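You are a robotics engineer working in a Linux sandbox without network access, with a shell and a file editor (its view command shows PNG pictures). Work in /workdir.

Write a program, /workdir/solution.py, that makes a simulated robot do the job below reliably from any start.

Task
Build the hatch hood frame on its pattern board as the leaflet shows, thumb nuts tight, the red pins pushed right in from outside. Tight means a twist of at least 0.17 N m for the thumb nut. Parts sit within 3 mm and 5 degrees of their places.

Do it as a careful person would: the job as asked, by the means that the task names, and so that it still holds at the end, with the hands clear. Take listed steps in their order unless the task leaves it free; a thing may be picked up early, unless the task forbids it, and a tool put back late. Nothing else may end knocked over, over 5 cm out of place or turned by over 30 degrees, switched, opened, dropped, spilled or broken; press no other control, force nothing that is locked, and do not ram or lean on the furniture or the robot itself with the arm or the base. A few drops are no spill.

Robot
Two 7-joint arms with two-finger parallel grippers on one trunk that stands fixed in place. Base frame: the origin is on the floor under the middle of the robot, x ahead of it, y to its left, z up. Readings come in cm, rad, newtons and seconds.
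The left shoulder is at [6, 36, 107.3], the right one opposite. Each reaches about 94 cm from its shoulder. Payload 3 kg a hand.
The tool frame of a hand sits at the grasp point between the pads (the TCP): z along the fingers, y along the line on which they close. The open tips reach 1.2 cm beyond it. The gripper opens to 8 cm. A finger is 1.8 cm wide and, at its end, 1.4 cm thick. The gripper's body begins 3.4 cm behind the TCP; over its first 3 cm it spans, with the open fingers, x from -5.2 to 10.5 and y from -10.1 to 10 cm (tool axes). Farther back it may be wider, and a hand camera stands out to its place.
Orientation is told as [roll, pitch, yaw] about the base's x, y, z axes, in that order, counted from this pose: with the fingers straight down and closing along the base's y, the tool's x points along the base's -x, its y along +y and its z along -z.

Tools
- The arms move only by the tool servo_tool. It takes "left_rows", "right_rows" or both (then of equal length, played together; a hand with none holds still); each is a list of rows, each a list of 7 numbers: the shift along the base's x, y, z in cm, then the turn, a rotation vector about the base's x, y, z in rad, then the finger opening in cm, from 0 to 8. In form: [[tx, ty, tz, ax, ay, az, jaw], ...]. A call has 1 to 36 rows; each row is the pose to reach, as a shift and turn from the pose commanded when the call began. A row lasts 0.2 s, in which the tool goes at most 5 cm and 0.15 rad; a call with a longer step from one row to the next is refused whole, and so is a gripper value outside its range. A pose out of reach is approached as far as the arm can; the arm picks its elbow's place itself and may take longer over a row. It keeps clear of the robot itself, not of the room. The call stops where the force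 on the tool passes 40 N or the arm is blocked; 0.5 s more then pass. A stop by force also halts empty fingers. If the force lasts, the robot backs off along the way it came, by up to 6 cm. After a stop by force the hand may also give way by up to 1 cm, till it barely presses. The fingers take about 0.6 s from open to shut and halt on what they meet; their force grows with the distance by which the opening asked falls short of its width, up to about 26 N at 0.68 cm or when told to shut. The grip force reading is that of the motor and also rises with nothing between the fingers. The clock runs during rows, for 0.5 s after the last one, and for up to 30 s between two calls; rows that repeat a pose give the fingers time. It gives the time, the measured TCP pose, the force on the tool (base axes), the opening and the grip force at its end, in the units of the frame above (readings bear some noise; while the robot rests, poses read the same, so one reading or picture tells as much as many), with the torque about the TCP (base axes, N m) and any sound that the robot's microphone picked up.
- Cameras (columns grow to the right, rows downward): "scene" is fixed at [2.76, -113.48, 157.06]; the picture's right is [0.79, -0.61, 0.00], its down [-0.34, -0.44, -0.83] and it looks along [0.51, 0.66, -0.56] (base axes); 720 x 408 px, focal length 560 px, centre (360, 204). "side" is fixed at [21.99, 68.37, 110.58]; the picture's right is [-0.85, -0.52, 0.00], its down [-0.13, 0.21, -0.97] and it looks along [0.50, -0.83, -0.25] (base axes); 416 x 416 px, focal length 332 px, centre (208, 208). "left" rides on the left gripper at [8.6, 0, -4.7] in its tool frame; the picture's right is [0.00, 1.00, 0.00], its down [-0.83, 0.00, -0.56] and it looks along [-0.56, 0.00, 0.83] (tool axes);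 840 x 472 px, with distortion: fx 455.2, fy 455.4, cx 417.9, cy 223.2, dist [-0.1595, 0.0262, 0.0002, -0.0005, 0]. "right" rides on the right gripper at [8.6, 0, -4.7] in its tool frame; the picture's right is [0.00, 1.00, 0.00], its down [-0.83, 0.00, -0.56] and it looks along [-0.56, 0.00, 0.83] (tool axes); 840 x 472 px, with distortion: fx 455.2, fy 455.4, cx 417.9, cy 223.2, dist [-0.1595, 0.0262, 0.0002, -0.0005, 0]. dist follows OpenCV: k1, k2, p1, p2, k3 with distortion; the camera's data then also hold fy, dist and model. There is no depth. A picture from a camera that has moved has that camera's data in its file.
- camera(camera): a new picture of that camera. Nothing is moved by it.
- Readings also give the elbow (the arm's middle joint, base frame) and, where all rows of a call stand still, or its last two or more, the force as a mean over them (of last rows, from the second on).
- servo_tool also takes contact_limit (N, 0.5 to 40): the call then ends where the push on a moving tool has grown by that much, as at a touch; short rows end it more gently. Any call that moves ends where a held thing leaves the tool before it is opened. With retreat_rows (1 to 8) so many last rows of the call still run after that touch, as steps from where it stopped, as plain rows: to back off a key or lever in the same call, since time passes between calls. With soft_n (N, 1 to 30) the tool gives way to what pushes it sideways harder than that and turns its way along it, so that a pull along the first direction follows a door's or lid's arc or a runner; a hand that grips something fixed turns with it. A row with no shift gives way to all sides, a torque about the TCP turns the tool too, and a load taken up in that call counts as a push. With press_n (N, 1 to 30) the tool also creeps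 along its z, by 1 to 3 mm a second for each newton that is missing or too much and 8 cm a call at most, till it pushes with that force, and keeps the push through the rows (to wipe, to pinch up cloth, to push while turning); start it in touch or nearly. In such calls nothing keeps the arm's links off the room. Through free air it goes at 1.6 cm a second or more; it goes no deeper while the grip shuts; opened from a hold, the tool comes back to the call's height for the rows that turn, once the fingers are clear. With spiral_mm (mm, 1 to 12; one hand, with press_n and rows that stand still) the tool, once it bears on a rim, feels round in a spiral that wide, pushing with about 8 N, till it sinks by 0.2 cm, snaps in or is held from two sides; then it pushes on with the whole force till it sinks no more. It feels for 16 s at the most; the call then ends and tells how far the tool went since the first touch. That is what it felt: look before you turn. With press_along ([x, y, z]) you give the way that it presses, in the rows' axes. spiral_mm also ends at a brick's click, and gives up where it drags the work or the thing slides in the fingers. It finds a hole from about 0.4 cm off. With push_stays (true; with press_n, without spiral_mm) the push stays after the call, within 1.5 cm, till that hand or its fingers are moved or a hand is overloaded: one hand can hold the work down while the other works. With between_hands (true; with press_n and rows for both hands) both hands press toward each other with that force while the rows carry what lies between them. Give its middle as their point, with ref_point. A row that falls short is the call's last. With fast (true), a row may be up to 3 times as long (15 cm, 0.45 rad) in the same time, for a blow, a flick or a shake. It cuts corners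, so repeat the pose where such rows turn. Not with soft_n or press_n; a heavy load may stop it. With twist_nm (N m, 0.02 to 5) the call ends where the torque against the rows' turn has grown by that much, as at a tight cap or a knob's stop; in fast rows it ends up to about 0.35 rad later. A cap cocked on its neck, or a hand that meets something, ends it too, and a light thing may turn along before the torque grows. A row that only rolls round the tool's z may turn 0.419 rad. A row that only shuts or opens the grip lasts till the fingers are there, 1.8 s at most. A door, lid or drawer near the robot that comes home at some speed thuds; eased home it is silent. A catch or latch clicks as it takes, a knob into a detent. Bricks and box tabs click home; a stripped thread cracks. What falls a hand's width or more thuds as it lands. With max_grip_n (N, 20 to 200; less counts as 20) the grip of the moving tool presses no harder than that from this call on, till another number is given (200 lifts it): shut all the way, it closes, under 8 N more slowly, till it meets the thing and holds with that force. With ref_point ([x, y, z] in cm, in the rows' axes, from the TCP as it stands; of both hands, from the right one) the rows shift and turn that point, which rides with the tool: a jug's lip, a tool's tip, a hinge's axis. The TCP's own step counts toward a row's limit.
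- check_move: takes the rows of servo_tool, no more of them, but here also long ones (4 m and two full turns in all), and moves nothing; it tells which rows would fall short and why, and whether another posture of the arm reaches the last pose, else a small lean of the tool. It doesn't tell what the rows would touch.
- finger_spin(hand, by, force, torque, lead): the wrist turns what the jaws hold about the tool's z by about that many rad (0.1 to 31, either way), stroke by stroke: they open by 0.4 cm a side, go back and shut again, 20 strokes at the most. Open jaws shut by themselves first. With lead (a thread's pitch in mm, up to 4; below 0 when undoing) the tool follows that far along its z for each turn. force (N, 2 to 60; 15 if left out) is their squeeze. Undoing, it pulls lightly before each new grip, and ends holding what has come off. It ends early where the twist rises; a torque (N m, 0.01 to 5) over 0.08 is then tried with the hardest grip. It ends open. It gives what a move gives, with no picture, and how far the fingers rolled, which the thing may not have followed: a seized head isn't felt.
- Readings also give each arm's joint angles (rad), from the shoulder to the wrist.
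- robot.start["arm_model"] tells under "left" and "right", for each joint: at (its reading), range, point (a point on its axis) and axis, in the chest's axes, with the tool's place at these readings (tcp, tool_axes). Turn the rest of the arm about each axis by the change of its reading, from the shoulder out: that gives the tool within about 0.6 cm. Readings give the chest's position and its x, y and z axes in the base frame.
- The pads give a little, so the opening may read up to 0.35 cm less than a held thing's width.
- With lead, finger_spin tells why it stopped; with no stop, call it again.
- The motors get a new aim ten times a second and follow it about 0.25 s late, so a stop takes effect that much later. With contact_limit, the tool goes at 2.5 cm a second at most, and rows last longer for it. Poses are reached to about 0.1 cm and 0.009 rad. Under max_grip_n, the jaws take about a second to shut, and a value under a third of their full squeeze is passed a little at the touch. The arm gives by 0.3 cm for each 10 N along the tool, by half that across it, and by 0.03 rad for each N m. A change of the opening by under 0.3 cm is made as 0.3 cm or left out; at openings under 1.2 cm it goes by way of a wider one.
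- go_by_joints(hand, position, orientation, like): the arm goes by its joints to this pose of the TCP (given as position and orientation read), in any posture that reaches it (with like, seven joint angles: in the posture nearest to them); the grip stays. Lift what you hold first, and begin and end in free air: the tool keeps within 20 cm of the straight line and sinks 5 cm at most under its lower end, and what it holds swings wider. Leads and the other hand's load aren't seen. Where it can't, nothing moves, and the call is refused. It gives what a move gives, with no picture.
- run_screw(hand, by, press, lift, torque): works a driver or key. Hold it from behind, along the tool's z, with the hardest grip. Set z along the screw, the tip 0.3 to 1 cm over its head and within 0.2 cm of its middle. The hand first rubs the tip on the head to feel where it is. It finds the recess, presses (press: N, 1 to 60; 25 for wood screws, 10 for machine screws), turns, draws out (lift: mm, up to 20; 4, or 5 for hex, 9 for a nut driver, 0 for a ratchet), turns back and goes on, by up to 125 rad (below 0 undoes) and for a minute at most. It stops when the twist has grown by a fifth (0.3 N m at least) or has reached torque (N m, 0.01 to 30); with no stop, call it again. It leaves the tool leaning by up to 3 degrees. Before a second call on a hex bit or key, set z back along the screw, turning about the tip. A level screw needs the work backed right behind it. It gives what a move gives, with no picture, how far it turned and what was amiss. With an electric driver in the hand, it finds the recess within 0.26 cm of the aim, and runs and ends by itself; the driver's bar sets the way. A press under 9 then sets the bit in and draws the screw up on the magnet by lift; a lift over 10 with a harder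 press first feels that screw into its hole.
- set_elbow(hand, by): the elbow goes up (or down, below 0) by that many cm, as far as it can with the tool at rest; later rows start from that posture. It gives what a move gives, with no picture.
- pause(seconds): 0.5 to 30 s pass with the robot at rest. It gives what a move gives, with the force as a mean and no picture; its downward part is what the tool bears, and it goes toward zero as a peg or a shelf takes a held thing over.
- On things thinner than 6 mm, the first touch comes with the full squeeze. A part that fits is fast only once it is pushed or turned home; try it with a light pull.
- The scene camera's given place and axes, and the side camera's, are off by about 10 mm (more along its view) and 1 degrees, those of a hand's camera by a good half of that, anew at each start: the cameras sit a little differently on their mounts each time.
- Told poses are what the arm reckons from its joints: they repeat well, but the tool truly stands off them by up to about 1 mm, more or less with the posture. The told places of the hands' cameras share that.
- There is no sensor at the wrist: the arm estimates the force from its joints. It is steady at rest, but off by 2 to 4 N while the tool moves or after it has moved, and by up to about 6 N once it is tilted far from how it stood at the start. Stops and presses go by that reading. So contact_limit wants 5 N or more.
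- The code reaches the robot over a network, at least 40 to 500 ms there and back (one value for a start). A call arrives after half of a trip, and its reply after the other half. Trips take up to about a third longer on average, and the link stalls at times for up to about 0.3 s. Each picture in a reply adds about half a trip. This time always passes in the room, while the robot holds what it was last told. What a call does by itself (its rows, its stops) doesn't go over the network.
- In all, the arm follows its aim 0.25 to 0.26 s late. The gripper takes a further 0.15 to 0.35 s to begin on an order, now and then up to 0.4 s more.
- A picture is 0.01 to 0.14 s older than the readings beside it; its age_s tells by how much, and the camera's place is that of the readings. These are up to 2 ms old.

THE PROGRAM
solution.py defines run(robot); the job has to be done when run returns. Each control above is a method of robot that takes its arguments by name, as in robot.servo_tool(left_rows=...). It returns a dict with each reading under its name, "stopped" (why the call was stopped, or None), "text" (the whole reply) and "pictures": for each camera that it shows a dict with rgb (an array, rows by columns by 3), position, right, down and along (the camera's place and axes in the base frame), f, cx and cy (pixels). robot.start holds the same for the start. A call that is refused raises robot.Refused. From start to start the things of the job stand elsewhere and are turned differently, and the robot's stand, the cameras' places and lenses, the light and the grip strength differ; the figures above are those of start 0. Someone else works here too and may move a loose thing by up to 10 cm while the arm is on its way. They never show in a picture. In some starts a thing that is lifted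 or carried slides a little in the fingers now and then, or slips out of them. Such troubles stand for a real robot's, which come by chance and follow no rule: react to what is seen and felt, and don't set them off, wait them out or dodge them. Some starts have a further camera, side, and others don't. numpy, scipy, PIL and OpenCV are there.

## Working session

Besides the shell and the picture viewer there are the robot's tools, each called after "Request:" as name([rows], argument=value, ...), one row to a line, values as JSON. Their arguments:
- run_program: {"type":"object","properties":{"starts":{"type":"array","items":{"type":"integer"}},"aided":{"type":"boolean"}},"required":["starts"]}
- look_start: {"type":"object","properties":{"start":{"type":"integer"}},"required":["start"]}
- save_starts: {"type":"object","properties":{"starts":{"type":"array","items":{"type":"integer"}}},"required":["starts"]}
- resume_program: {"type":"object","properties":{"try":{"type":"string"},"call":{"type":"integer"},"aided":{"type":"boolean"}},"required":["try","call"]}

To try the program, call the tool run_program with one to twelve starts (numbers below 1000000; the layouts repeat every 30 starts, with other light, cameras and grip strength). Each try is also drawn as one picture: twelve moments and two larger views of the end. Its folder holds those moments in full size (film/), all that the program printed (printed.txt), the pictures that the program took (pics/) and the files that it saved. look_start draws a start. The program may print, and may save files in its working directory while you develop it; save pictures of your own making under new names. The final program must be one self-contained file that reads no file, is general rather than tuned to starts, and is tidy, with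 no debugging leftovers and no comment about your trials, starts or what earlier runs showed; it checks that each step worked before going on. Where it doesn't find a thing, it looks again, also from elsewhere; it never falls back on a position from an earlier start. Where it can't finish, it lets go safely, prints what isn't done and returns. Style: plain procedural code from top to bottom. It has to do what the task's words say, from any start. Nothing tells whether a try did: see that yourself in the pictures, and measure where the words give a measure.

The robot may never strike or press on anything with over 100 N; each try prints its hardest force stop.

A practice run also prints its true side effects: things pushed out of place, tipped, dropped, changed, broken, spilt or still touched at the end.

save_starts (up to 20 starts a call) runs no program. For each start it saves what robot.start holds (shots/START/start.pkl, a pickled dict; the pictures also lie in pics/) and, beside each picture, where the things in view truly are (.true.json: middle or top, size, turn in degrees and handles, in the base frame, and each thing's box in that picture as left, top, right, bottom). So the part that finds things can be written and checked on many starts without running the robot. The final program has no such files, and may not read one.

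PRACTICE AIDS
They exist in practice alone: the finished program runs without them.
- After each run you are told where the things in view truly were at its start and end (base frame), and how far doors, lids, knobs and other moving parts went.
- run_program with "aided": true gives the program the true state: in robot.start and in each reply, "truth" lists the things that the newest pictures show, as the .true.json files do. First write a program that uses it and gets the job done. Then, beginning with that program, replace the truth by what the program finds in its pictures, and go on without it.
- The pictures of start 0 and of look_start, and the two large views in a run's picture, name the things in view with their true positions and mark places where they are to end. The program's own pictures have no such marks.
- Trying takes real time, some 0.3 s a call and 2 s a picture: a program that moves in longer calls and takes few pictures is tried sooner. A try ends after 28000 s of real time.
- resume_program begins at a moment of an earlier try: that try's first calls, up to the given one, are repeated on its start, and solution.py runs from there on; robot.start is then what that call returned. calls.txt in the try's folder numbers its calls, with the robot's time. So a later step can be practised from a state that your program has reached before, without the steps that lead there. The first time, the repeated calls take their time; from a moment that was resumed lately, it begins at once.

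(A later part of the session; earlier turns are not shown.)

```bash
cd /workdir && ls && wc -l src/* && cat src/1_shapes* src/2_vision*
```

```text
ba0.py
build.py
calls.py
devkit.py
devlib.py
ed.py
exp
fit0.py
lib.py
mont.py
pics
runs
shots
show.py
simworld.py
solution.py
src
start0
t1.py
t10.py
t11.py
t12.py
t13.py
t14.py
t15.py
t16.py
t17.py
t18.py
t19.py
t2.py
t20.py
t21.py
t22.py
t23.py
t24.py
t25.py
t26.py
t27.py
t28.py
t29.py
t3.py
t30.py
t31.py
t32.py
t4.py
t5.py
t6.py
t7.py
t8.py
t9.py
tmp
truth.py
tune.py
vis0.py
  292 src/1_shapes.py
  285 src/2_vision.py
  105 src/3_arms.py
  175 src/4_moves.py
  233 src/5_looking.py
  214 src/6_planning.py
  185 src/7_survey.py
  291 src/8_handling.py
  185 src/9_job.py
 1965 total
"""Builds the hatch hood frame: pads, deck mounts, thumb nuts, bows, pins and battens.

Parts are found and measured by fitting their edges in the pictures of the hand cameras.
Lengths are in cm, angles in rad, and poses are 4 x 4 matrices in the base frame.
"""
import itertools

import cv2
import numpy as np
from numpy import pi
from numpy.linalg import inv, norm
from scipy.spatial import KDTree
from scipy.spatial.transform import Rotation

X, Y, Z = np.eye(3)
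HANDS = ("right", "left")
OTHER = {"right": "left", "left": "right"}


# ---------------------------------------------------------------- poses

def unit(v):
    return v / np.sqrt((v * v).sum(-1, keepdims=True) + 1e-18)


def cross(a, b):
    """As np.cross, but quicker."""
    a, b = np.asarray(a).T, np.asarray(b).T
    return np.array([a[1] * b[2] - a[2] * b[1], a[2] * b[0] - a[0] * b[2], a[0] * b[1] - a[1] * b[0]]).T


def rigid(shift=(0, 0, 0), turn=(0, 0, 0)):
    pose = np.eye(4)
    pose[:3, :3] = cv2.Rodrigues(np.array(turn, float))[0]
    pose[:3, 3] = shift
    return pose


def flat(x, y, z, yaw=0.0):
    return rigid((x, y, z), (0, 0, yaw))


def frame(origin, z_axis, y_hint=None):
    """The pose at origin with this z axis and its y axis nearest to the hint."""
    z = unit(np.array(z_axis, float))
    if y_hint is None:
        y_hint = Y if abs(z[1]) < 0.9 else X
    x = unit(cross(y_hint, z))
    pose = np.eye(4)
    pose[:3] = np.array([x, cross(z, x), z, origin]).T
    return pose


def shifted(pose, shift):
    return rigid(shift) @ pose


def turned(pose, turn, about):
    return rigid(about) @ rigid(turn=turn) @ rigid(-np.asarray(about)) @ pose


def transform(pose, points):
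    return np.asarray(points, float) @ pose[:3, :3].T + pose[:3, 3]


def turn_between(start, end):
    return Rotation.from_matrix(end[:3, :3] @ start[:3, :3].T).as_rotvec()


def between_poses(a, b, share):
    return shifted(turned(a, share * turn_between(a, b), a[:3, 3]), share * (b[:3, 3] - a[:3, 3]))


def distance(a, b):
    return norm(a[:3, 3] - b[:3, 3])


def tilt_of(pose):
    return np.arccos(np.clip(pose[2, 2], -1, 1))


def yaw_of(pose):
    return np.arctan2(pose[1, 0], pose[0, 0])


def wrap(angle):
    return (angle + pi) % (2 * pi) - pi


# ---------------------------------------------------------------- shapes
# A shape holds edge samples (point, tangent, the normals of both faces, and a signed radius
# where the edge is the contour of a rod) and solids (pose, half sizes, round or not).

def shape(edges=(), solids=()):
    return {"edges": np.vstack([np.zeros((0, 13)), *edges]), "solids": list(solids)}


def join(*shapes):
    return shape([s["edges"] for s in shapes], [solid for s in shapes for solid in s["solids"]])


def placed(pose, body):
    edges = body["edges"].copy()
    edges[:, :12] = (edges[:, :12].reshape(-1, 3) @ pose[:3, :3].T).reshape(-1, 12)
    edges[:, :3] += pose[:3, 3]
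    return shape([edges], [(pose @ at, half, is_round) for at, half, is_round in body["solids"]])


def segment(a, b, face, other_face, radius=0.0):
    a, b = np.array(a, float), np.array(b, float)
    length = norm(b - a)
    count = int(max(1, min(length / 0.14, 12), length / 0.4))
    points = a + np.outer((np.arange(count) + 0.5) / count, b - a)
    return np.c_[points, np.tile(np.r_[unit(b - a), face, other_face, radius], (count, 1))]


def circle(centre, axis, radius, walled=False):
    at = frame(centre, axis)
    angles = np.linspace(0, 2 * pi, int(max(24, 30 * radius)), endpoint=False)
    radial = np.outer(np.cos(angles), at[:3, 0]) + np.outer(np.sin(angles), at[:3, 1])
    face = np.tile(at[:3, 2], (len(angles), 1))
    return np.c_[at[:3, 3] + radius * radial, cross(face, radial), face,
                 radial if walled else face, 0 * angles]


def prism_edges(corners, z0, z1):
    corners = np.array(corners, float)
    following = np.roll(corners, -1, axis=0)
    sides = unit(cross(np.c_[following - corners, np.zeros(len(corners))], Z))
    edges = []
    for k, (a, b) in enumerate(zip(corners, following)):
        edges += [segment([*a, z0], [*a, z1], sides[k - 1], sides[k]),
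                  segment([*a, z1], [*b, z1], sides[k], Z),
                  segment([*a, z0], [*b, z0], sides[k], -Z)]
    return edges


def box_solid(xs, ys, zs):
    low, high = np.sort([xs, ys, zs], axis=1).T
    return rigid((low + high) / 2), (high - low) / 2, False


def rod_solid(a, b, radius):
    a, b = np.array(a, float), np.array(b, float)
    return frame((a + b) / 2, b - a), np.array([radius, radius, norm(b - a) / 2]), True


def box(xs, ys, zs):
    (x0, x1), (y0, y1) = sorted(xs), sorted(ys)
    return shape(prism_edges([(x0, y0), (x1, y0), (x1, y1), (x0, y1)], *zs), [box_solid(xs, ys, zs)])


def rod(a, b, radius, caps=(False, True)):
    axis = np.subtract(b, a)
    edges = [segment(a, b, Z, Z, side * radius) for side in (1, -1)]
    edges += [circle(end, side * axis, radius, walled=True)
              for end, side, shown in zip((a, b), (-1, 1), caps) if shown]
    return shape(edges, [rod_solid(a, b, radius)])


def hole(centre, axis, radius):
    return shape([circle(centre, axis, radius)])


def surface_points(body, step=0.45):
    """Points all over the solids of a shape, to keep the arms away from."""
    clouds = []
    for at, half, is_round in body["solids"]:
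        spacing = max(step, np.sort(half)[1] / 16)
        grid = np.stack(np.meshgrid(*[np.linspace(-1, 1, int(2 * h / spacing) + 2) for h in half]), -1)
        grid = grid[np.abs(grid).max(-1) == 1]
        if is_round:
            grid[:, :2] = unit(grid[:, :2]) * np.abs(grid[:, :2]).max(1, keepdims=True)
        clouds.append(transform(at, grid * half))
    return np.vstack(clouds)


# ---------------------------------------------------------------- the kit

SIGNS = (1, -1)
CORNERS = list(itertools.product(SIGNS, SIGNS))
BOARD_THICKNESS, PAD_THICKNESS, PLATE_THICKNESS = 1.2, 1.2, 0.5
STUD_X, STUD_Y, STUD_HEIGHT = 5.8, 13.0, 3.0
FORK_OFFSET, FORK_HALF_WIDTH, PIN_HEIGHT = 5.2, 0.94, 2.2
BOW_HEIGHT, PEG_SPACING = 15.0, 5.5
NUT_HEIGHT, PIN_LENGTH, PIN_RADIUS = 2.0, 2.38, 0.74


def board_shape():
    pieces = [box((-13.5, 13.5), (-17, 17), (-BOARD_THICKNESS, 0))]
    for grow in (-0.06, 0.06):
        line = [(sx * 8.19 + (1.48 + grow) * np.cos(a), sy * 7.98 + (1.48 + grow) * np.sin(a), 0)
                for k, (sx, sy) in enumerate([(1, 1), (-1, 1), (-1, -1), (1, -1)])
                for a in np.linspace(k * pi / 2, (k + 1) * pi / 2, 5)]
        pieces.append(shape([segment(line[k - 1], line[k], Z, Z) for k in range(len(line))]))
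    for sx, sy in CORNERS:
        x, y = sx * STUD_X, sy * STUD_Y
        pieces += [hole((sx * 12.2, sy * 9.0, 0.02), Z, 0.39), rod((x, y, 0), (x, y, STUD_HEIGHT), 0.26)]
    return join(*pieces)


def pad_shape():
    top = PAD_THICKNESS
    return join(box((-13.2, 13.2), (-1.8, 1.8), (0, top)),
                *[hole((s * STUD_X, 0, top), Z, 0.345) for s in SIGNS],
                *[rod((s * 8.3, 0, top), (s * 8.3, 0, 1.9), 0.25) for s in SIGNS])


def mount_shape():
    """The origin lies under the stud hole, and x points to the fork."""
    top, fork = PLATE_THICKNESS, FORK_OFFSET
    pieces = [box((-1.4, 6.8), (-1.4, 1.4), (0, top))]
    pieces += [hole((x, 0, z), face, 0.345) for x in (0, 2.5) for z, face in ((top, Z), (0, -Z))]
    for s in SIGNS:
        pieces += [box((fork - 1.36, fork + 1.36), (s * 0.47, s * FORK_HALF_WIDTH), (top, 3.28)),
                   box((fork + s * 1.06, fork + s * 1.36), (-0.47, 0.47), (top, 1.6)),
                   hole((fork, s * FORK_HALF_WIDTH, PIN_HEIGHT), s * Y, 0.36),
                   hole((fork, s * 0.47, PIN_HEIGHT), -s * Y, 0.36)]
    return join(*pieces)


def nut_shape():
    knob, bore = rod((0, 0, 0.8), (0, 0, NUT_HEIGHT), 1.16, caps=(True, True)), NUT_HEIGHT - 0.1
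    return join(shape([knob["edges"]], [rod_solid((0, 0, 0.8), (0, 0, bore), 1.16)]),
                rod((0, 0, 0), (0, 0, 0.8), 0.72, caps=(True, False)),
                hole((0, 0, NUT_HEIGHT), Z, 0.42), hole((0, 0, bore), Z, 0.32), hole((0, 0, 0), -Z, 0.34))


def bow_shape():
    """The origin lies midway between the feet, and y runs from foot to foot."""
    bend, top = 5.0, BOW_HEIGHT
    pieces = [rod((0, bend - STUD_Y, top), (0, STUD_Y - bend, top), 1.09, caps=(False, False))]
    for s in SIGNS:
        y = s * STUD_Y
        arc = [(0, y - s * bend * (1 - np.cos(a)), top - bend * (1 - np.sin(a))) for a in np.linspace(0, pi / 2, 11)]
        line = [(0, y, 6.4)] + arc
        pieces += [rod(a, b, 1.09, caps=(False, False)) for a, b in zip(line, line[1:])]
        pieces += [rod((0, y, 3.85), (0, y, 6.35), 1.39), box((-1, 1), (y - 0.4, y + 0.4), (0, 3.2)),
                   hole((0, y + 0.4, 1.7), Y, 0.36), hole((0, y - 0.4, 1.7), -Y, 0.36)]
    pieces += [rod((0, k * PEG_SPACING, top + 1.1), (0, k * PEG_SPACING, top + 2.55), 0.27) for k in (-1, 0, 1)]
    return join(*pieces)


def pin_shape():
    """The origin lies on the face of the collar, and x points to the tip."""
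    octagon = [(0.8 * np.cos(a), 0.8 * np.sin(a)) for a in np.arange(0.5, 8) * pi / 4]
    along_x = frame((0, 0, 0), X, Z)
    pieces = [rod((0, 0, 0), (PIN_LENGTH, 0, 0), 0.3, caps=(False, False)), hole((PIN_LENGTH + 0.05, 0, 0), X, 0.13),
              rod((-1.0, 0, 0), (-0.31, 0, 0), 0.545, caps=(False, False))]
    for back, front in ((-0.31, 0.0), (-2.55, -1.0)):
        solid = rod_solid((0, 0, back), (0, 0, front), PIN_RADIUS - 0.02)
        pieces.append(placed(along_x, shape(prism_edges(octagon, back, front), [solid])))
    return join(*pieces)


def batten_shape():
    return join(box((-12.8, 12.8), (-1, 1), (0, 1.05)), *[hole((s * 11, 0, 1.05), Z, 0.395) for s in SIGNS])


def rack_shape():
    pieces = [box((-15.0, 15.0), (-5.66, 5.66), (0, 0.8))]
    for sx, sy in CORNERS:
        xs, ys, zs = sx * np.array([11.9, 12.45, 13.55, 14.1]), sy * np.array([1.89, 2.45, 4.75, 5.31]), (0.8, 2.6)
        walls = [box_solid(*sides, zs) for k in (0, 2) for sides in ((xs[k:k + 2], ys[::3]), (xs[::3], ys[k:k + 2]))]
        pieces += [shape([box(xs[::3], ys[::3], zs)["edges"]], walls), hole((sx * 6.0, sy * 4.46, 0.82), Z, 0.39)]
    return join(*pieces)


def weight_shape():
    """The red weight, which is no part of the job."""
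    return join(rod((0, 0, 0), (0, 0, 1.4), 3.7, caps=(True, True)), rod((0, 0, 1.4), (0, 0, 3.8), 1.1), rod((0, 0, 3.8), (0, 0, 5.4), 1.5))


def leaflet_shape():
    """The leaning leaflet, from its lower edge."""
    return placed(rigid(turn=0.53 * Y), box((0, 0.6), (-21.2, 21.2), (0, 31.5)))


SHAPES = {"board": board_shape(), "pad": pad_shape(), "mount": mount_shape(), "nut": nut_shape(),
          "bow": bow_shape(), "pin": pin_shape(), "batten": batten_shape(), "rack": rack_shape(), "weight": weight_shape(),
          "leaflet": leaflet_shape(), "unseen": join(*[box((-20, 20), (s * 28, s * 55), (0, 19)) for s in SIGNS])}
CLOUDS = {kind: surface_points(body) for kind, body in SHAPES.items()}
MIDDLES = {kind: cloud.mean(0) for kind, cloud in CLOUDS.items()}
RADII = {kind: norm(cloud - MIDDLES[kind], axis=1).max() for kind, cloud in CLOUDS.items()}


def solids_of(kind, pose):
    return [(pose @ at, half, is_round) for at, half, is_round in SHAPES[kind]["solids"]]


def middle_of(kind, pose):
    return transform(pose, MIDDLES[kind])


# ---------------------------------------------------------------- edges in pictures
# A view holds a picture, its lens, the camera's pose ("eye"), the solids of the robot that may
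# hide things ("arms"), and perhaps a mask of the pixels that are to be heeded ("open").

def make_view(picture):
    axes = Rotation.from_matrix(np.column_stack([picture[k] for k in ("right", "down", "along")]))
    told = rigid(picture["position"], axes.as_rotvec())
    return {"image": picture["rgb"], "told": told, "eye": told, "arms": [], "open": None,
            "focal": np.array([picture["f"], picture.get("fy", picture["f"])]),
            "centre": np.array([picture["cx"], picture["cy"]]),
            "dist": np.array(picture.get("dist", np.zeros(5)), float)}


def smoothed(view):
    return cv2.GaussianBlur(view["image"].astype(np.float32), (0, 0), 0.7)


def project(view, points):
    """Pixels of points that are given in the camera's frame."""
    depth = np.maximum(points[..., 2], 0.5)
    x, y = np.clip(points[..., 0] / depth, -3, 3), np.clip(points[..., 1] / depth, -3, 3)
    k1, k2, p1, p2, k3 = view["dist"]
    r = x * x + y * y
    gain = 1 + r * (k1 + r * (k2 + r * k3))
    bent = np.stack([x * gain + 2 * p1 * x * y + p2 * (r + 2 * x * x),
                     y * gain + 2 * p2 * x * y + p1 * (r + 2 * y * y)], -1)
    return bent * view["focal"] + view["centre"]


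def in_picture(view, points, border=4):
    pixels = project(view, points)
    size = np.array(view["image"].shape[1::-1])
    return (points[..., 2] > 1) & (pixels > border).all(-1) & (pixels < size - border).all(-1)


def sample(image, pixels):
    pixels = pixels.astype(np.float32)
    return cv2.remap(image, pixels[..., 0], pixels[..., 1], cv2.INTER_CUBIC, borderMode=cv2.BORDER_REPLICATE)


def heeded(view, pixels):
    return 1.0 if view["open"] is None else sample(view["open"], pixels)


def hidden(points, eye, solids, grow):
    """Which points have one of the solids between them and the eye."""
    result = np.zeros(len(points), bool)
    if not solids or not len(points):
        return result
    sight = unit(points - eye)
    for at, half, is_round in solids:
        middle = at[:3, 3] - eye
        near = np.flatnonzero(~result & (middle @ middle - (sight @ middle) ** 2 < (norm(half) + 0.3) ** 2))
        if not len(near):
            continue
        start = (points[near] - at[:3, 3]) @ at[:3, :3]
        way = (eye - points[near]) @ at[:3, :3] + 1e-9
        limits = np.array([(s * (half + grow) - start) / way for s in SIGNS])
        enter, leave = limits.min(0).max(1), limits.max(0).min(1)
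        if is_round:
            a, b = (way[:, :2] ** 2).sum(1), (start[:, :2] * way[:, :2]).sum(1)
            root = np.sqrt(np.maximum(b * b - a * ((start[:, :2] ** 2).sum(1) - (half[0] + grow) ** 2), 0))
            enter, leave = np.maximum(enter, (-b - root) / a), np.minimum(leave, (-b + root) / a)
        result[near] = np.maximum(enter, 0.03 / norm(way, axis=1) * (grow > 0)) < np.minimum(leave, 1)
    return result


def outline(body, eye):
    """Points and tangents of the edges that a shape shows to an eye in its own frame."""
    edges = body["edges"]
    points, tangents, radius = edges[:, :3].copy(), edges[:, 3:6], edges[:, 12:]
    sight = eye - points
    facing = ((sight * edges[:, 6:9]).sum(1) > 0) | ((sight * edges[:, 9:12]).sum(1) > 0) | (radius[:, 0] != 0)
    across = sight - tangents * (sight * tangents).sum(1, keepdims=True)
    ratio = np.minimum(np.abs(radius) / np.maximum(norm(across, axis=1, keepdims=True), 1e-6), 1)
    points += np.abs(radius) * ratio * unit(across) + radius * np.sqrt(1 - ratio ** 2) * cross(tangents, unit(across))
    facing &= norm(across, axis=1) > 0.15 * norm(sight, axis=1)
    points, tangents = points[facing], tangents[facing]
    free = ~hidden(points, eye, body["solids"], -0.03)
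    return points[free], tangents[free]


def visible_edges(view, body, pose, blockers):
    """The outline of a shape, in its own frame, without what the picture misses or other things hide."""
    to_camera = inv(view["eye"]) @ pose
    points, tangents = outline(body, inv(to_camera)[:3, 3])
    seen = transform(to_camera, points)
    keep = np.flatnonzero(in_picture(view, seen) & (heeded(view, project(view, seen)[None]) > 0.5) if len(seen) else [])
    world, eye = transform(pose, points[keep]), view["eye"][:3, 3]
    keep = keep[~(hidden(world, eye, view["arms"], 0.08) | hidden(world, eye, blockers, -0.08))]
    keep = keep[np.linspace(0, len(keep) - 1, min(len(keep), 700)).astype(int)]
    return points[keep], tangents[keep]


def edge_candidates(view, points, tangents, reach):
    """Across each expected edge: the normal in the picture, and the offset and strength of the edges there."""
    pixels = project(view, points)
    along = unit(project(view, points + 0.01 * tangents) - pixels)
    normal = along[:, ::-1] * (-1, 1)
    steps = np.arange(-reach - 1, reach + 2.0)
    line = pixels[:, None] + steps[:, None] * normal[:, None]
    image = smoothed(view)
    gradients = (cv2.Scharr(image, -1, dx, 1 - dx, scale=1 / 96) for dx in (1, 0))
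    gx, gy = (sum(sample(g, line + k * along[:, None]) for k in (-1.5, 0, 1.5)) for g in gradients)
    across, lengthwise = (((gx * d[:, :1, None] + gy * d[:, 1:, None]) ** 2).mean(2) for d in (normal, along))
    strength = np.maximum(across - 3 * lengthwise, 0) / (across + lengthwise + 9) * heeded(view, line)
    before, here, after = (np.log(across[:, k:k + len(steps) - 2] + 1e-3) for k in range(3))
    peak = (here >= before) & (here > after)
    offsets = steps[1:-1] + peak * 0.5 * (before - after) / np.minimum(before - 2 * here + after, -1e-6)
    return normal, offsets, strength[:, 1:-1] * peak


def settle(x, jacobian, offsets, strength, widths):
    """Draws the parameters to the nearest edges, ever more narrowly. Returns them and each point's match."""
    rows = np.arange(len(offsets))
    for width in widths:
        misses = offsets - (jacobian @ x)[:, None]
        weights = strength / (1 + (misses / width) ** 2) ** 2
        best = weights.argmax(1)
        weighted = jacobian.T * weights[rows, best] / (2.0 + width ** 2)
        x = np.linalg.solve(weighted @ jacobian + np.eye(len(x)), weighted @ offsets[rows, best])
    return x, (strength * np.exp(-0.5 * ((offsets - (jacobian @ x)[:, None]) / 1.1) ** 2)).max(1)


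def promising_starts(jacobian, offsets, strength, reach):
    """Among random parameters, a few distinct ones that put the outline near many edges."""
    trials = np.random.default_rng(0).normal(size=(2500, jacobian.shape[1]))
    nearness = cv2.GaussianBlur(cv2.dilate(strength.astype(np.float32), np.ones((1, 1 + 2 * (reach // 12 + 1)))), (5, 1), 0)
    nearness = np.pad(nearness, ((0, 0), (1, 1)))
    rows = np.arange(0, len(offsets), 1 + len(offsets) // 500)
    shifts = trials @ jacobian[rows].T + offsets[rows, reach]
    columns = np.clip(np.rint(shifts - 2 * offsets[rows, reach]).astype(int) + reach + 1, 0, 2 * reach + 2)
    starts = []
    for k in np.argsort(-nearness[rows, columns].sum(1))[:80]:
        if len(starts) < 8 and all(np.abs(shifts[k] - shifts[j]).mean() > 0.08 * reach for j in starts):
            starts.append(k)
    return list(trials[starts])


def fit(body, views, place, spread, blockers=()):
    """Finds the parameters that lay a shape's outline on the edges in the views.

    place(parameters) gives the shape's pose as each view has it; the parameters are expected
    within about spread of zero. Also returns the share of the outline that met an edge, and
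    the number of outline points in sight.
    """
    spread = np.array(spread, float)
    x, match = np.zeros(len(spread)), np.zeros(0)
    for stage in range(3):
        def to_cameras(at):
            return [inv(view["eye"]) @ pose for view, pose in zip(views, place(at * spread))]

        poses, nudged = to_cameras(x), [to_cameras(x + 0.01 * e) for e in np.eye(len(x))]
        seen = []
        for k, view in enumerate(views):
            points, tangents = visible_edges(view, body, view["eye"] @ poses[k], blockers)
            if len(points) >= 5:
                here = transform(poses[k], points)
                flow = [project(view, transform(other[k], points)) - project(view, here) for other in nudged]
                seen.append((view, here, tangents @ poses[k][:3, :3].T, np.stack(flow, -1) / 0.01))
        if not seen:
            return x * spread, 0.0, 0
        typical = np.median(np.concatenate([norm(flow, axis=(1, 2)) for *_, flow in seen]))
        reach = int(np.clip(2.2 * typical, 5, (60, 9, 5)[stage]))
        found = [edge_candidates(view, points, tangents, reach) for view, points, tangents, _ in seen]
        jacobian = np.vstack([np.einsum("ni,nik->nk", f[0], s[3]) for f, s in zip(found, seen)])
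        offsets, strength = (np.vstack([f[k] for f in found]) for k in (1, 2))
        offsets += (jacobian @ x)[:, None]
        fine = [2.0, 1.5, 1.2, 1.0, 1.0]
        results = [settle(x, jacobian, offsets, strength, fine)]
        if stage < 2:
            results.append(settle(x, jacobian, offsets, strength, [*np.geomspace(reach, 2.5, 7), *fine]))
        if stage == 0 and reach > 5:
            results += [settle(start, jacobian, offsets, strength, [2 + reach / 10, 2.5, *fine])
                        for start in promising_starts(jacobian, offsets, strength, reach)]
        x, match = max(results, key=lambda r: r[1].sum() - 0.3 * r[0] @ r[0])
    return x * spread, float(match.mean()), len(match)


def fit_pose(body, views, guess, spread, blockers=(), axes=np.eye(4)):
    """Refines a pose by shifts along, and turns about, axes that are given in the shape's own frame."""
    free = np.flatnonzero(spread)

    def pose_for(values):
        change = np.zeros(6)
        change[free] = values
        return guess @ axes @ rigid(change[:3], change[3:]) @ inv(axes)

    values, quality, count = fit(body, views, lambda v: [pose_for(v)] * len(views), np.array(spread)[free], blockers)
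    return pose_for(values), quality, count


# ---------------------------------------------------------------- searching the bench

def edge_map(views, area, height, scale):
    """The edges that the views agree on at one height, seen from above, by their doubled angle."""
    xs, ys = (np.arange(low + 1.5 / scale, high, 4 / scale) for low, high in area)
    grid = np.stack(np.meshgrid(xs, ys, [height], indexing="ij"), -1)[:, :, 0]
    total = np.zeros((4 * len(xs), 4 * len(ys), 3), np.float32)
    for view in views:
        points = transform(inv(view["eye"]), grid)
        usable = in_picture(view, points)
        usable[usable] = ~hidden(grid[usable], view["eye"][:3, 3], view["arms"], 0.3)
        j, i, columns, rows = cv2.boundingRect(usable.astype(np.uint8))
        if min(columns, rows) > 2:
            coarse = np.dstack([project(view, points), usable * np.minimum(1, (40 / norm(points, axis=2)) ** 3)])
            fine = cv2.resize(coarse[i:i + rows, j:j + columns].astype(np.float32), None, fx=4, fy=4)
            weight = cv2.erode(fine[..., 2], np.ones((5, 5)), borderValue=0) * heeded(view, fine[..., :2])
            image = sample(smoothed(view), fine[..., :2])
            gx, gy = (cv2.Scharr(image, -1, dx, 1 - dx, scale=1 / 32) for dx in (0, 1))
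            xx, yy, xy = (cv2.transform(a * b, np.ones((1, 3)) / 3) for a, b in ((gx, gx), (gy, gy), (gx, gy)))
            scaled = weight / (xx + yy + 60)
            total[4 * i:4 * (i + rows), 4 * j:4 * (j + columns)] += np.dstack([(xx - yy) * scaled, 2 * xy * scaled, weight])
    return total[..., :2] / np.maximum(total[..., 2:], 0.5)


def search(body, views, area, base, yaws, count, scale=7):
    """The likeliest poses of a shape that rests at height base, with their scores."""
    points, tangents = outline(body, 1000 * Z)
    levels = np.round(points[:, 2], 1)
    common = [z for z in np.unique(levels) if np.mean(levels == z) > 0.15]
    maps = {z: edge_map(views, area, base + z, scale) for z in common}
    half = int(norm(points[:, :2], axis=1).max() * scale) + 2
    best, which = -np.inf, 0
    for number, yaw in enumerate(yaws):
        score = 0
        for z in common:
            cells = np.rint(transform(flat(0, 0, 0, yaw), points[levels == z])[:, :2] * scale).astype(int) + half
            doubled = 2 * (np.arctan2(tangents[levels == z, 1], tangents[levels == z, 0]) + yaw + pi / 2)
            for k, wave in enumerate((np.cos, np.sin)):
                kernel = np.zeros((2 * half + 1, 2 * half + 1), np.float32)
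                np.add.at(kernel, tuple(cells.T), wave(doubled))
                score = score + cv2.filter2D(maps[z][..., k], -1, kernel, borderType=cv2.BORDER_CONSTANT)
        score /= np.isin(levels, common).sum()
        best, which = np.maximum(best, score), np.where(score > best, number, which)
    found = []
    for _ in range(count):
        i, j = np.unravel_index(best.argmax(), best.shape)
        found.append((flat(area[0][0] + i / scale, area[1][0] + j / scale, base, yaws[which[i, j]]), float(best[i, j])))
        cv2.circle(best, (int(j), int(i)), int(1.2 * scale), -1, -1)
    return found


def edge_volume(views, area, heights, scale):
    """For each of eight directions, from 0 to 4, how clear an edge the views show at or next to each height and place."""
    doubled = np.arange(8) * pi / 4
    layers = []
    for height in heights:
        strength = edge_map(views, area, height, scale) @ np.float32([np.cos(doubled), np.sin(doubled)])
        layers.append(cv2.dilate(np.clip(6 * strength, 0, 4).astype(np.uint8), np.ones((3, 3)))[::2, ::2])
    return np.ascontiguousarray(np.transpose(layers, (3, 0, 1, 2)))


def search_tilted(body, views, area, levels, tilts, yaws, scale):
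    """For each tilt, the likeliest poses of a shape whose lowest point lies between two levels, with their scores."""
    cell, rise, cloud = 2 / scale, 2.8 / scale, surface_points(body)
    middle = cloud.mean(0)
    rim = int(norm(cloud - middle, axis=1).max() / cell) + 2
    tallest = max(np.ptp(cloud @ tilt[2, :3]) for tilt in tilts)
    volume = edge_volume(views, area, np.arange(levels[0], levels[1] + tallest + 3 * rise, rise), scale)
    size = (int((levels[1] - levels[0]) / rise) + 1, *volume.shape[2:])
    volume = np.pad(volume, ((0, 0), (0, 0), (rim, rim), (rim, rim)))
    found = []
    for tilt in tilts:
        lying = shifted(tilt, -transform(tilt, middle) * (1, 1, 0) - transform(tilt, cloud)[:, 2].min() * Z)
        points, tangents = outline(body, 1000 * lying[2, :3])
        chosen = np.linspace(0, len(points) - 1, 60).astype(int)
        points, tangents = transform(lying, points[chosen]), tangents[chosen] @ lying[:3, :3].T
        for sector in np.array_split(yaws, 4):
            scores = np.zeros((len(sector), *size), np.uint8)
            for yaw, score in zip(sector, scores):
                cells = np.rint(transform(flat(0, 0, 0, yaw), points) / (cell, cell, rise)).astype(int) + (rim, rim, 0)
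                directions = np.rint((np.arctan2(tangents[:, 1], tangents[:, 0]) + yaw + pi / 2) * 8 / pi).astype(int) % 8
                for direction, (i, j, k) in zip(directions.tolist(), cells.clip(0).tolist()):
                    score += volume[direction, k:k + size[0], i:i + size[1], j:j + size[2]]
            best = scores.max((0, 1))
            for _ in range(2):
                i, j = np.unravel_index(best.argmax(), best.shape)
                number, k = np.unravel_index(scores[..., i, j].argmax(), scores.shape[:2])
                at = flat(area[0][0] + i * cell, area[1][0] + j * cell, levels[0] + k * rise, sector[number])
                found.append((int(best[i, j]), at @ lying))
                cv2.circle(best, (int(j), int(i)), int(2.5 / cell), 0, -1)
    return found
```

```bash
cd /workdir && cat src/3_arms* src/4_moves*
```

```text
# ---------------------------------------------------------------- the arms

MIRRORED = {"right": 1, "left": -1}
SHOULDERS = {"right": np.array([6.0, -36.0, 107.3]), "left": np.array([6.0, 36.0, 107.3])}
UPPER_ARM, FOREARM, FOREARM_KINK, WRIST_BACK, WRIST_OFFSET = 32.66, 39.28, 0.212, 20.7, 8.8
LONGEST_SPAN = 71.4
ROLL_MIDDLE, ROLL_RANGE = {"right": 0.785, "left": -0.785}, 2.86
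FINGERS_DOWN = rigid(turn=pi * Y)
CAMERA = frame((8.6, 0, -4.75), (-0.5624, 0, 0.8269)) @ flat(0, 0, 0, pi / 2)
CAMERA_SOLIDS = [rod_solid((2.8, 0, -9.3), (8.6, 0, -6.9), 0.7), (CAMERA @ rigid(-1.05 * Z), np.array([1.5, 1.45, 1.15]), False)]
HAND_SOLIDS = {hand: [box_solid((-2.2, 2.2), (-10.1, 10.1), (-6.5, -3.4)), box_solid((-3.2, 3.2), (-10.2, 10.2), (-10.8, -6.5)),
                      box_solid((-5.2, -2.2), (-1.7, 1.7), (-8.1, -4.5)), box_solid((-1, 1), (0, 13 * side), (-11.3, -9.5)),
                      box_solid((-2.5, 2.5), (0, -8.8 * side), (-15.5, -10.8)), rod_solid((0, 0, -10.8), (0, 0, -16), 4.5)]
               for hand, side in MIRRORED.items()}


def hand_pose(position, yaw=0.0, lean=(0, 0, 0)):
    """A hand that points down with this yaw, and is then leaned by a turn about a level axis."""
    return rigid(position, lean) @ flat(0, 0, 0, yaw) @ FINGERS_DOWN


def posture(hand, pose):
    """How the arm stands with its forearm untwisted: elbow, wrist frame, span of the arm, roll of the hand, bend of the wrist."""
    shoulder, fingers = SHOULDERS[hand], pose[:3, 2]
    to_flange = pose[:3, 3] - WRIST_BACK * fingers - shoulder
    out = unit(to_flange - fingers * (to_flange @ fingers))
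    wrist = shoulder + to_flange - WRIST_OFFSET * out
    span, line = norm(wrist - shoulder), unit(wrist - shoulder)
    along = min((span ** 2 + UPPER_ARM ** 2 - FOREARM ** 2) / (2 * span), UPPER_ARM)
    elbow = shoulder + along * line - np.sqrt(UPPER_ARM ** 2 - along ** 2) * unit(fingers - line * (fingers @ line))
    roll = ROLL_MIDDLE[hand] + wrap(np.arctan2(-out @ pose[:3, 1], -out @ pose[:3, 0]) - ROLL_MIDDLE[hand])
    bend = np.arctan2((wrist - elbow) @ out, (wrist - elbow) @ fingers) - FOREARM_KINK
    return elbow, frame(wrist, fingers, cross(out, fingers)), span, roll, bend


def reachable(hand, pose, spare=0.0):
    _, wrist, span, roll, bend = posture(hand, pose)
    return (26 < span < LONGEST_SPAN - spare and abs(roll - ROLL_MIDDLE[hand]) < ROLL_RANGE - 0.2 - 0.2 * spare
            and bend > -0.3 and abs(wrist[2, 1]) < 0.88 - 0.1 * spare and wrist[2, 0] > -0.9 and pose[2, 2] < -0.35)


def crampedness(hand, pose):
    """Grows to 1 as the upper arm comes upright, where its joints are apt to spin."""
    return np.clip((15 - norm((posture(hand, pose)[0] - SHOULDERS[hand])[:2])) / 6, 0, 1)


def grown(solids, by):
    return [(at, half + by, is_round) for at, half, is_round in solids]


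def finger_solids(opening):
    return [box_solid((-width, width), (s * opening / 2, s * (opening / 2 + thickness)), zs) for s in SIGNS
            for width, thickness, zs in ((0.9, 1.4, (-0.5, 1.2)), (1.0, 2.0, (-1.8, -0.5)), (1.05, 2.6, (-3.4, -1.8)))]


def arm_solids(hand, pose):
    """The solids from the gripper's body up to the elbow."""
    elbow, wrist, *_ = posture(hand, pose)
    centre, side, back = wrist[:3, 3], MIRRORED[hand] * wrist[:3, 1], unit(elbow - wrist[:3, 3])
    housing = box_solid((-13.2, 0), (-4.6, 4.6), (-8.2, 5.1))
    return [(pose @ at, half, is_round) for at, half, is_round in HAND_SOLIDS[hand] + CAMERA_SOLIDS] + [
        (wrist @ housing[0], *housing[1:]), rod_solid(centre - 5.6 * side, centre + 12.5 * side, 5.4),
        rod_solid(centre + 8.5 * side, centre + 5 * side + 20 * back, 4.2), rod_solid(centre + 14 * back, elbow, 6.5)]


def gap(solids, points, limit=3.0):
    """The least distance from the points to the solids, if under the limit; below zero for a point inside."""
    centres = np.array([at[:3, 3] for at, _, _ in solids])
    radii = np.array([norm(half) for _, half, _ in solids]) + limit
    if len(points):
        points = points[cv2.inRange(points[None], (centres - radii[:, None]).min(0), (centres + radii[:, None]).max(0))[0] > 0]
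    near = (points ** 2).sum(1) - 2 * centres @ points.T < (radii ** 2 - (centres ** 2).sum(1))[:, None]
    for (at, half, is_round), mask in zip(solids, near):
        if mask.any():
            local = np.abs((points[mask] - at[:3, 3]) @ at[:3, :3])
            if is_round:
                local[:, 0], local[:, 1] = np.hypot(local[:, 0], local[:, 1]), -9
            beyond = local - half
            limit = min(limit, (norm(np.maximum(beyond, 0), axis=1) + np.minimum(beyond.max(1), 0)).min())
    return limit


def lowest(solids):
    return min(at[2, 3] - (np.hypot(*at[2, :2]) * half[0] + abs(at[2, 2]) * half[2] if is_round else np.abs(at[2, :3]) @ half)
               for at, half, is_round in solids)


def yaw_and_lean(hand, pose):
    """The arguments of hand_pose for this pose, with the yaw counted within the range of the wrist."""
    axis = cross(-Z, pose[:3, 2])
    lean = unit(axis) * np.arctan2(norm(axis), -pose[2, 2])
    yaw = yaw_of(rigid(turn=-lean) @ pose @ FINGERS_DOWN)
    x, y, _ = pose[:3, 3] - SHOULDERS[hand]
    expected = np.arctan2(y, x) + posture(hand, pose)[3]
    return expected + wrap(yaw - expected), lean


def between(hand, start, end, step, turn):
    """Poses from start, which is left out, to end, at most step and turn apart."""
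    (yaw0, lean0), (yaw1, lean1) = yaw_and_lean(hand, start), yaw_and_lean(hand, end)
    count = int(max(distance(start, end) / step, (abs(yaw1 - yaw0) + norm(lean1 - lean0)) / turn)) + 1
    return [hand_pose(start[:3, 3] + t * (end[:3, 3] - start[:3, 3]), yaw0 + t * (yaw1 - yaw0), lean0 + t * (lean1 - lean0))
            for t in np.arange(1, count + 1) / count]


# ---------------------------------------------------------------- moving

rig = {}  # the robot, its latest readings, and for each hand its pose, its opening, its load and its camera's true place


class Trouble(Exception):
    """A step did not work."""


def reading(hand, name):
    return np.array(rig["readings"][f"{hand}_{name}"], float)


def read_pose(hand):
    turn = Rotation.from_euler("xyz", reading(hand, "orientation")).as_rotvec()
    return rigid(reading(hand, "position"), turn) @ FINGERS_DOWN


def tool(hand):
    return rig["pose"][hand]


def command(name, **arguments):
    try:
        reply = getattr(rig["robot"], name)(**arguments)
    except rig["robot"].Refused as refusal:
        raise Trouble(f"the robot refused a move ({refusal})") from refusal
    rig["readings"].update(reply)
    return reply


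def play(hand, poses, **options):
    """Runs the hand through the poses, a row for each. Returns whether it was stopped.

    Rows count from the pose last commanded, which is the measured one only after a stop.
    """
    for k in range(0, len(poses), 36):
        start, batch = tool(hand), poses[k:k + 36]
        rows = [[*(pose[:3, 3] - start[:3, 3]), *turn_between(start, pose), rig["opening"][hand]] for pose in batch]
        reply = command("servo_tool", **{f"{hand}_rows": np.round(rows, 4).tolist()}, **options)
        if reply["stopped"] or "out of reach" in reply["text"]:
            rig["pose"][hand] = read_pose(hand)
            return True
        rig["pose"][hand] = batch[-1]
    return False


def move(hand, *targets, step=3.0, turn=0.12, **options):
    """Straight moves from target to target."""
    poses = [tool(hand)]
    for target in targets:
        if not np.allclose(poses[-1], target):
            poses += between(hand, poses[-1], target, step, turn)
    return play(hand, poses[1:] + poses[-1:], **options)


def set_fingers(hand, opening, **options):
    rig["opening"][hand] = opening
    play(hand, [tool(hand)] * 3, **options)
    return float(reading(hand, "finger_gap"))


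# ---------------------------------------------------------------- keeping clear

things = []  # what stands on the bench: kind, pose, and whether it has been built in
bench = {}  # the height of the top, and the board


def robot_solids(hand, pose, opening):
    return [(pose @ at, half, is_round) for at, half, is_round in finger_solids(opening)] + arm_solids(hand, pose)


def clouds(left_out=None):
    """Points on all things but one."""
    return np.vstack([transform(thing["pose"], CLOUDS[thing["kind"]]) for thing in things if thing is not left_out])


def obstacles(hand, left_out=None):
    """Points on the things, and well round the other arm, also where that will lower what it holds."""
    other = OTHER[hand]
    poses = [tool(other)] + [shifted(tool(other), -4 * Z)] * bool(rig["held"][other])
    arms = [surface_points(shape(solids=grown(robot_solids(other, pose, rig["opening"][other]), 4.0)), 2.5) for pose in poses]
    return np.vstack([clouds(left_out), *arms])


def room(hand, pose, opening, points, load=()):
    """The room that is left round the arm, beyond a margin that grows from the fingers to the elbow."""
    solids = robot_solids(hand, pose, opening)
    groups = [(solids[:6], 0.05), (solids[6:-4], 0.35), (solids[-4:], 1.3)]
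    if load:
        groups.append(([(pose @ at, half, is_round) for at, half, is_round in load], 0.0))
    return min(min(gap(group, points), lowest(group) - bench["top"]) - margin for group, margin in groups)


def within_reach(hand, pose):
    """The pose, drawn toward the shoulder as far as the arm needs."""
    inward = unit((SHOULDERS[hand] - pose[:3, 3]) * (1, 1, 0))
    return shifted(pose, inward * 1.2 * max(0.0, posture(hand, pose)[2] - LONGEST_SPAN + 0.5))


def route(hand, start, goal, opening, points, load=(), fussy=True):
    """The corners of a free way from start to goal, or None. If fussy, it is the best one for length and room."""
    ends = [(pose, room(hand, pose, opening, points, load)) for pose in (start, goal)]
    known = {}

    def tightness(pose):
        key = pose.round(3).tobytes()
        if key not in known:
            left = room(hand, pose, opening, points, load) if reachable(hand, pose, -0.6) else -np.inf
            needed = min(0.3, *(min(there, 0.2) - 0.2 + 0.03 * distance(pose, end) for end, there in ends))
            too_low = bench["top"] + min(8.0, *(0.5 * distance(pose, end) for end, _ in ends)) - pose[2, 3]
            known[key] = np.inf if left < needed else max(0.0, 1.2 - left) ** 2 + 0.02 * max(0.0, too_low) + 0.05 * crampedness(hand, pose)
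        return known[key]

    def cost_of(way, limit):
        cost = 0.04 * sum(map(distance, way, way[1:]))
        for a, b in zip(way, way[1:]):
            for pose in between(hand, a, b, 1.5, 0.12) if cost < limit and not np.allclose(a, b) else ():
                cost += tightness(pose) if cost < limit else 0
        return cost

    def exits(pose):
        sideways = [shifted(pose, 7 * side) for side in (-X, X, -Y, Y)]
        return [pose, *sorted(sideways, key=lambda out: cost_of([pose, out, within_reach(hand, shifted(out, 12 * Z))], np.inf))[:2]]

    ways = [[start, goal]]
    for first, last, lift in itertools.product(exits(start), exits(goal), (0, 1.5, 3, 5, 7.5, 11, 15, 19, 24)):
        height = max(start[2, 3], goal[2, 3]) + lift
        if height < bench["top"] + 42:
            tops = [within_reach(hand, shifted(pose, (height - pose[2, 3]) * Z)) for pose in (first, last)]
            ways.append([start, first, *tops, last, goal])
    least, best = np.inf, None
    for way in sorted(ways, key=lambda way: sum(map(distance, way, way[1:]))):
        cost = cost_of(way, least)
        if cost < least:
            least, best = cost - 0.2 if fussy else 0, way[1:]
    return best


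def follow_route(hand, goal):
    held = rig["held"][hand]
    load = solids_of(held["kind"], held["in_hand"]) if held else ()
    opening = float(reading(hand, "finger_gap")) if held else rig["opening"][hand]
    corners = route(hand, tool(hand), goal, opening, obstacles(hand, held), load)
    if corners is None:
        raise Trouble(f"there is no free way for the {hand} hand")
    if move(hand, *corners, step=2.0 if held else 3.5) or distance(read_pose(hand), goal) > 1:
        raise Trouble(f"the {hand} hand was stopped on its way")


def travel(hand, goal):
    """Takes the hand, with what it holds, to the goal by a free way.

    The clearances are reckoned with the elbow up and the upper arm not spun round, so both are put right if they have drifted.
    """
    follow_route(hand, goal)
    if abs(reading(hand, "joint angles")[0]) > 1.7:
        follow_route(hand, hand_pose((48, 1.4 * SHOULDERS[hand][1], bench["top"] + 38)))
        command("go_by_joints", hand=hand, like=[0, 0, 0, 2, 0, 1.1, 0],
                **{name: reading(hand, name).tolist() for name in ("position", "orientation")})
        rig["pose"][hand] = read_pose(hand)
        follow_route(hand, goal)
    if norm(reading(hand, "elbow") - posture(hand, goal)[0]) > 7:
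        command("set_elbow", hand=hand, by=30)


def parking_pose(hand):
    return hand_pose((60, 1.6 * SHOULDERS[hand][1], bench["top"] + 25))


def park(hand):
    if distance(tool(hand), parking_pose(hand)) > 1:
        travel(hand, parking_pose(hand))
```

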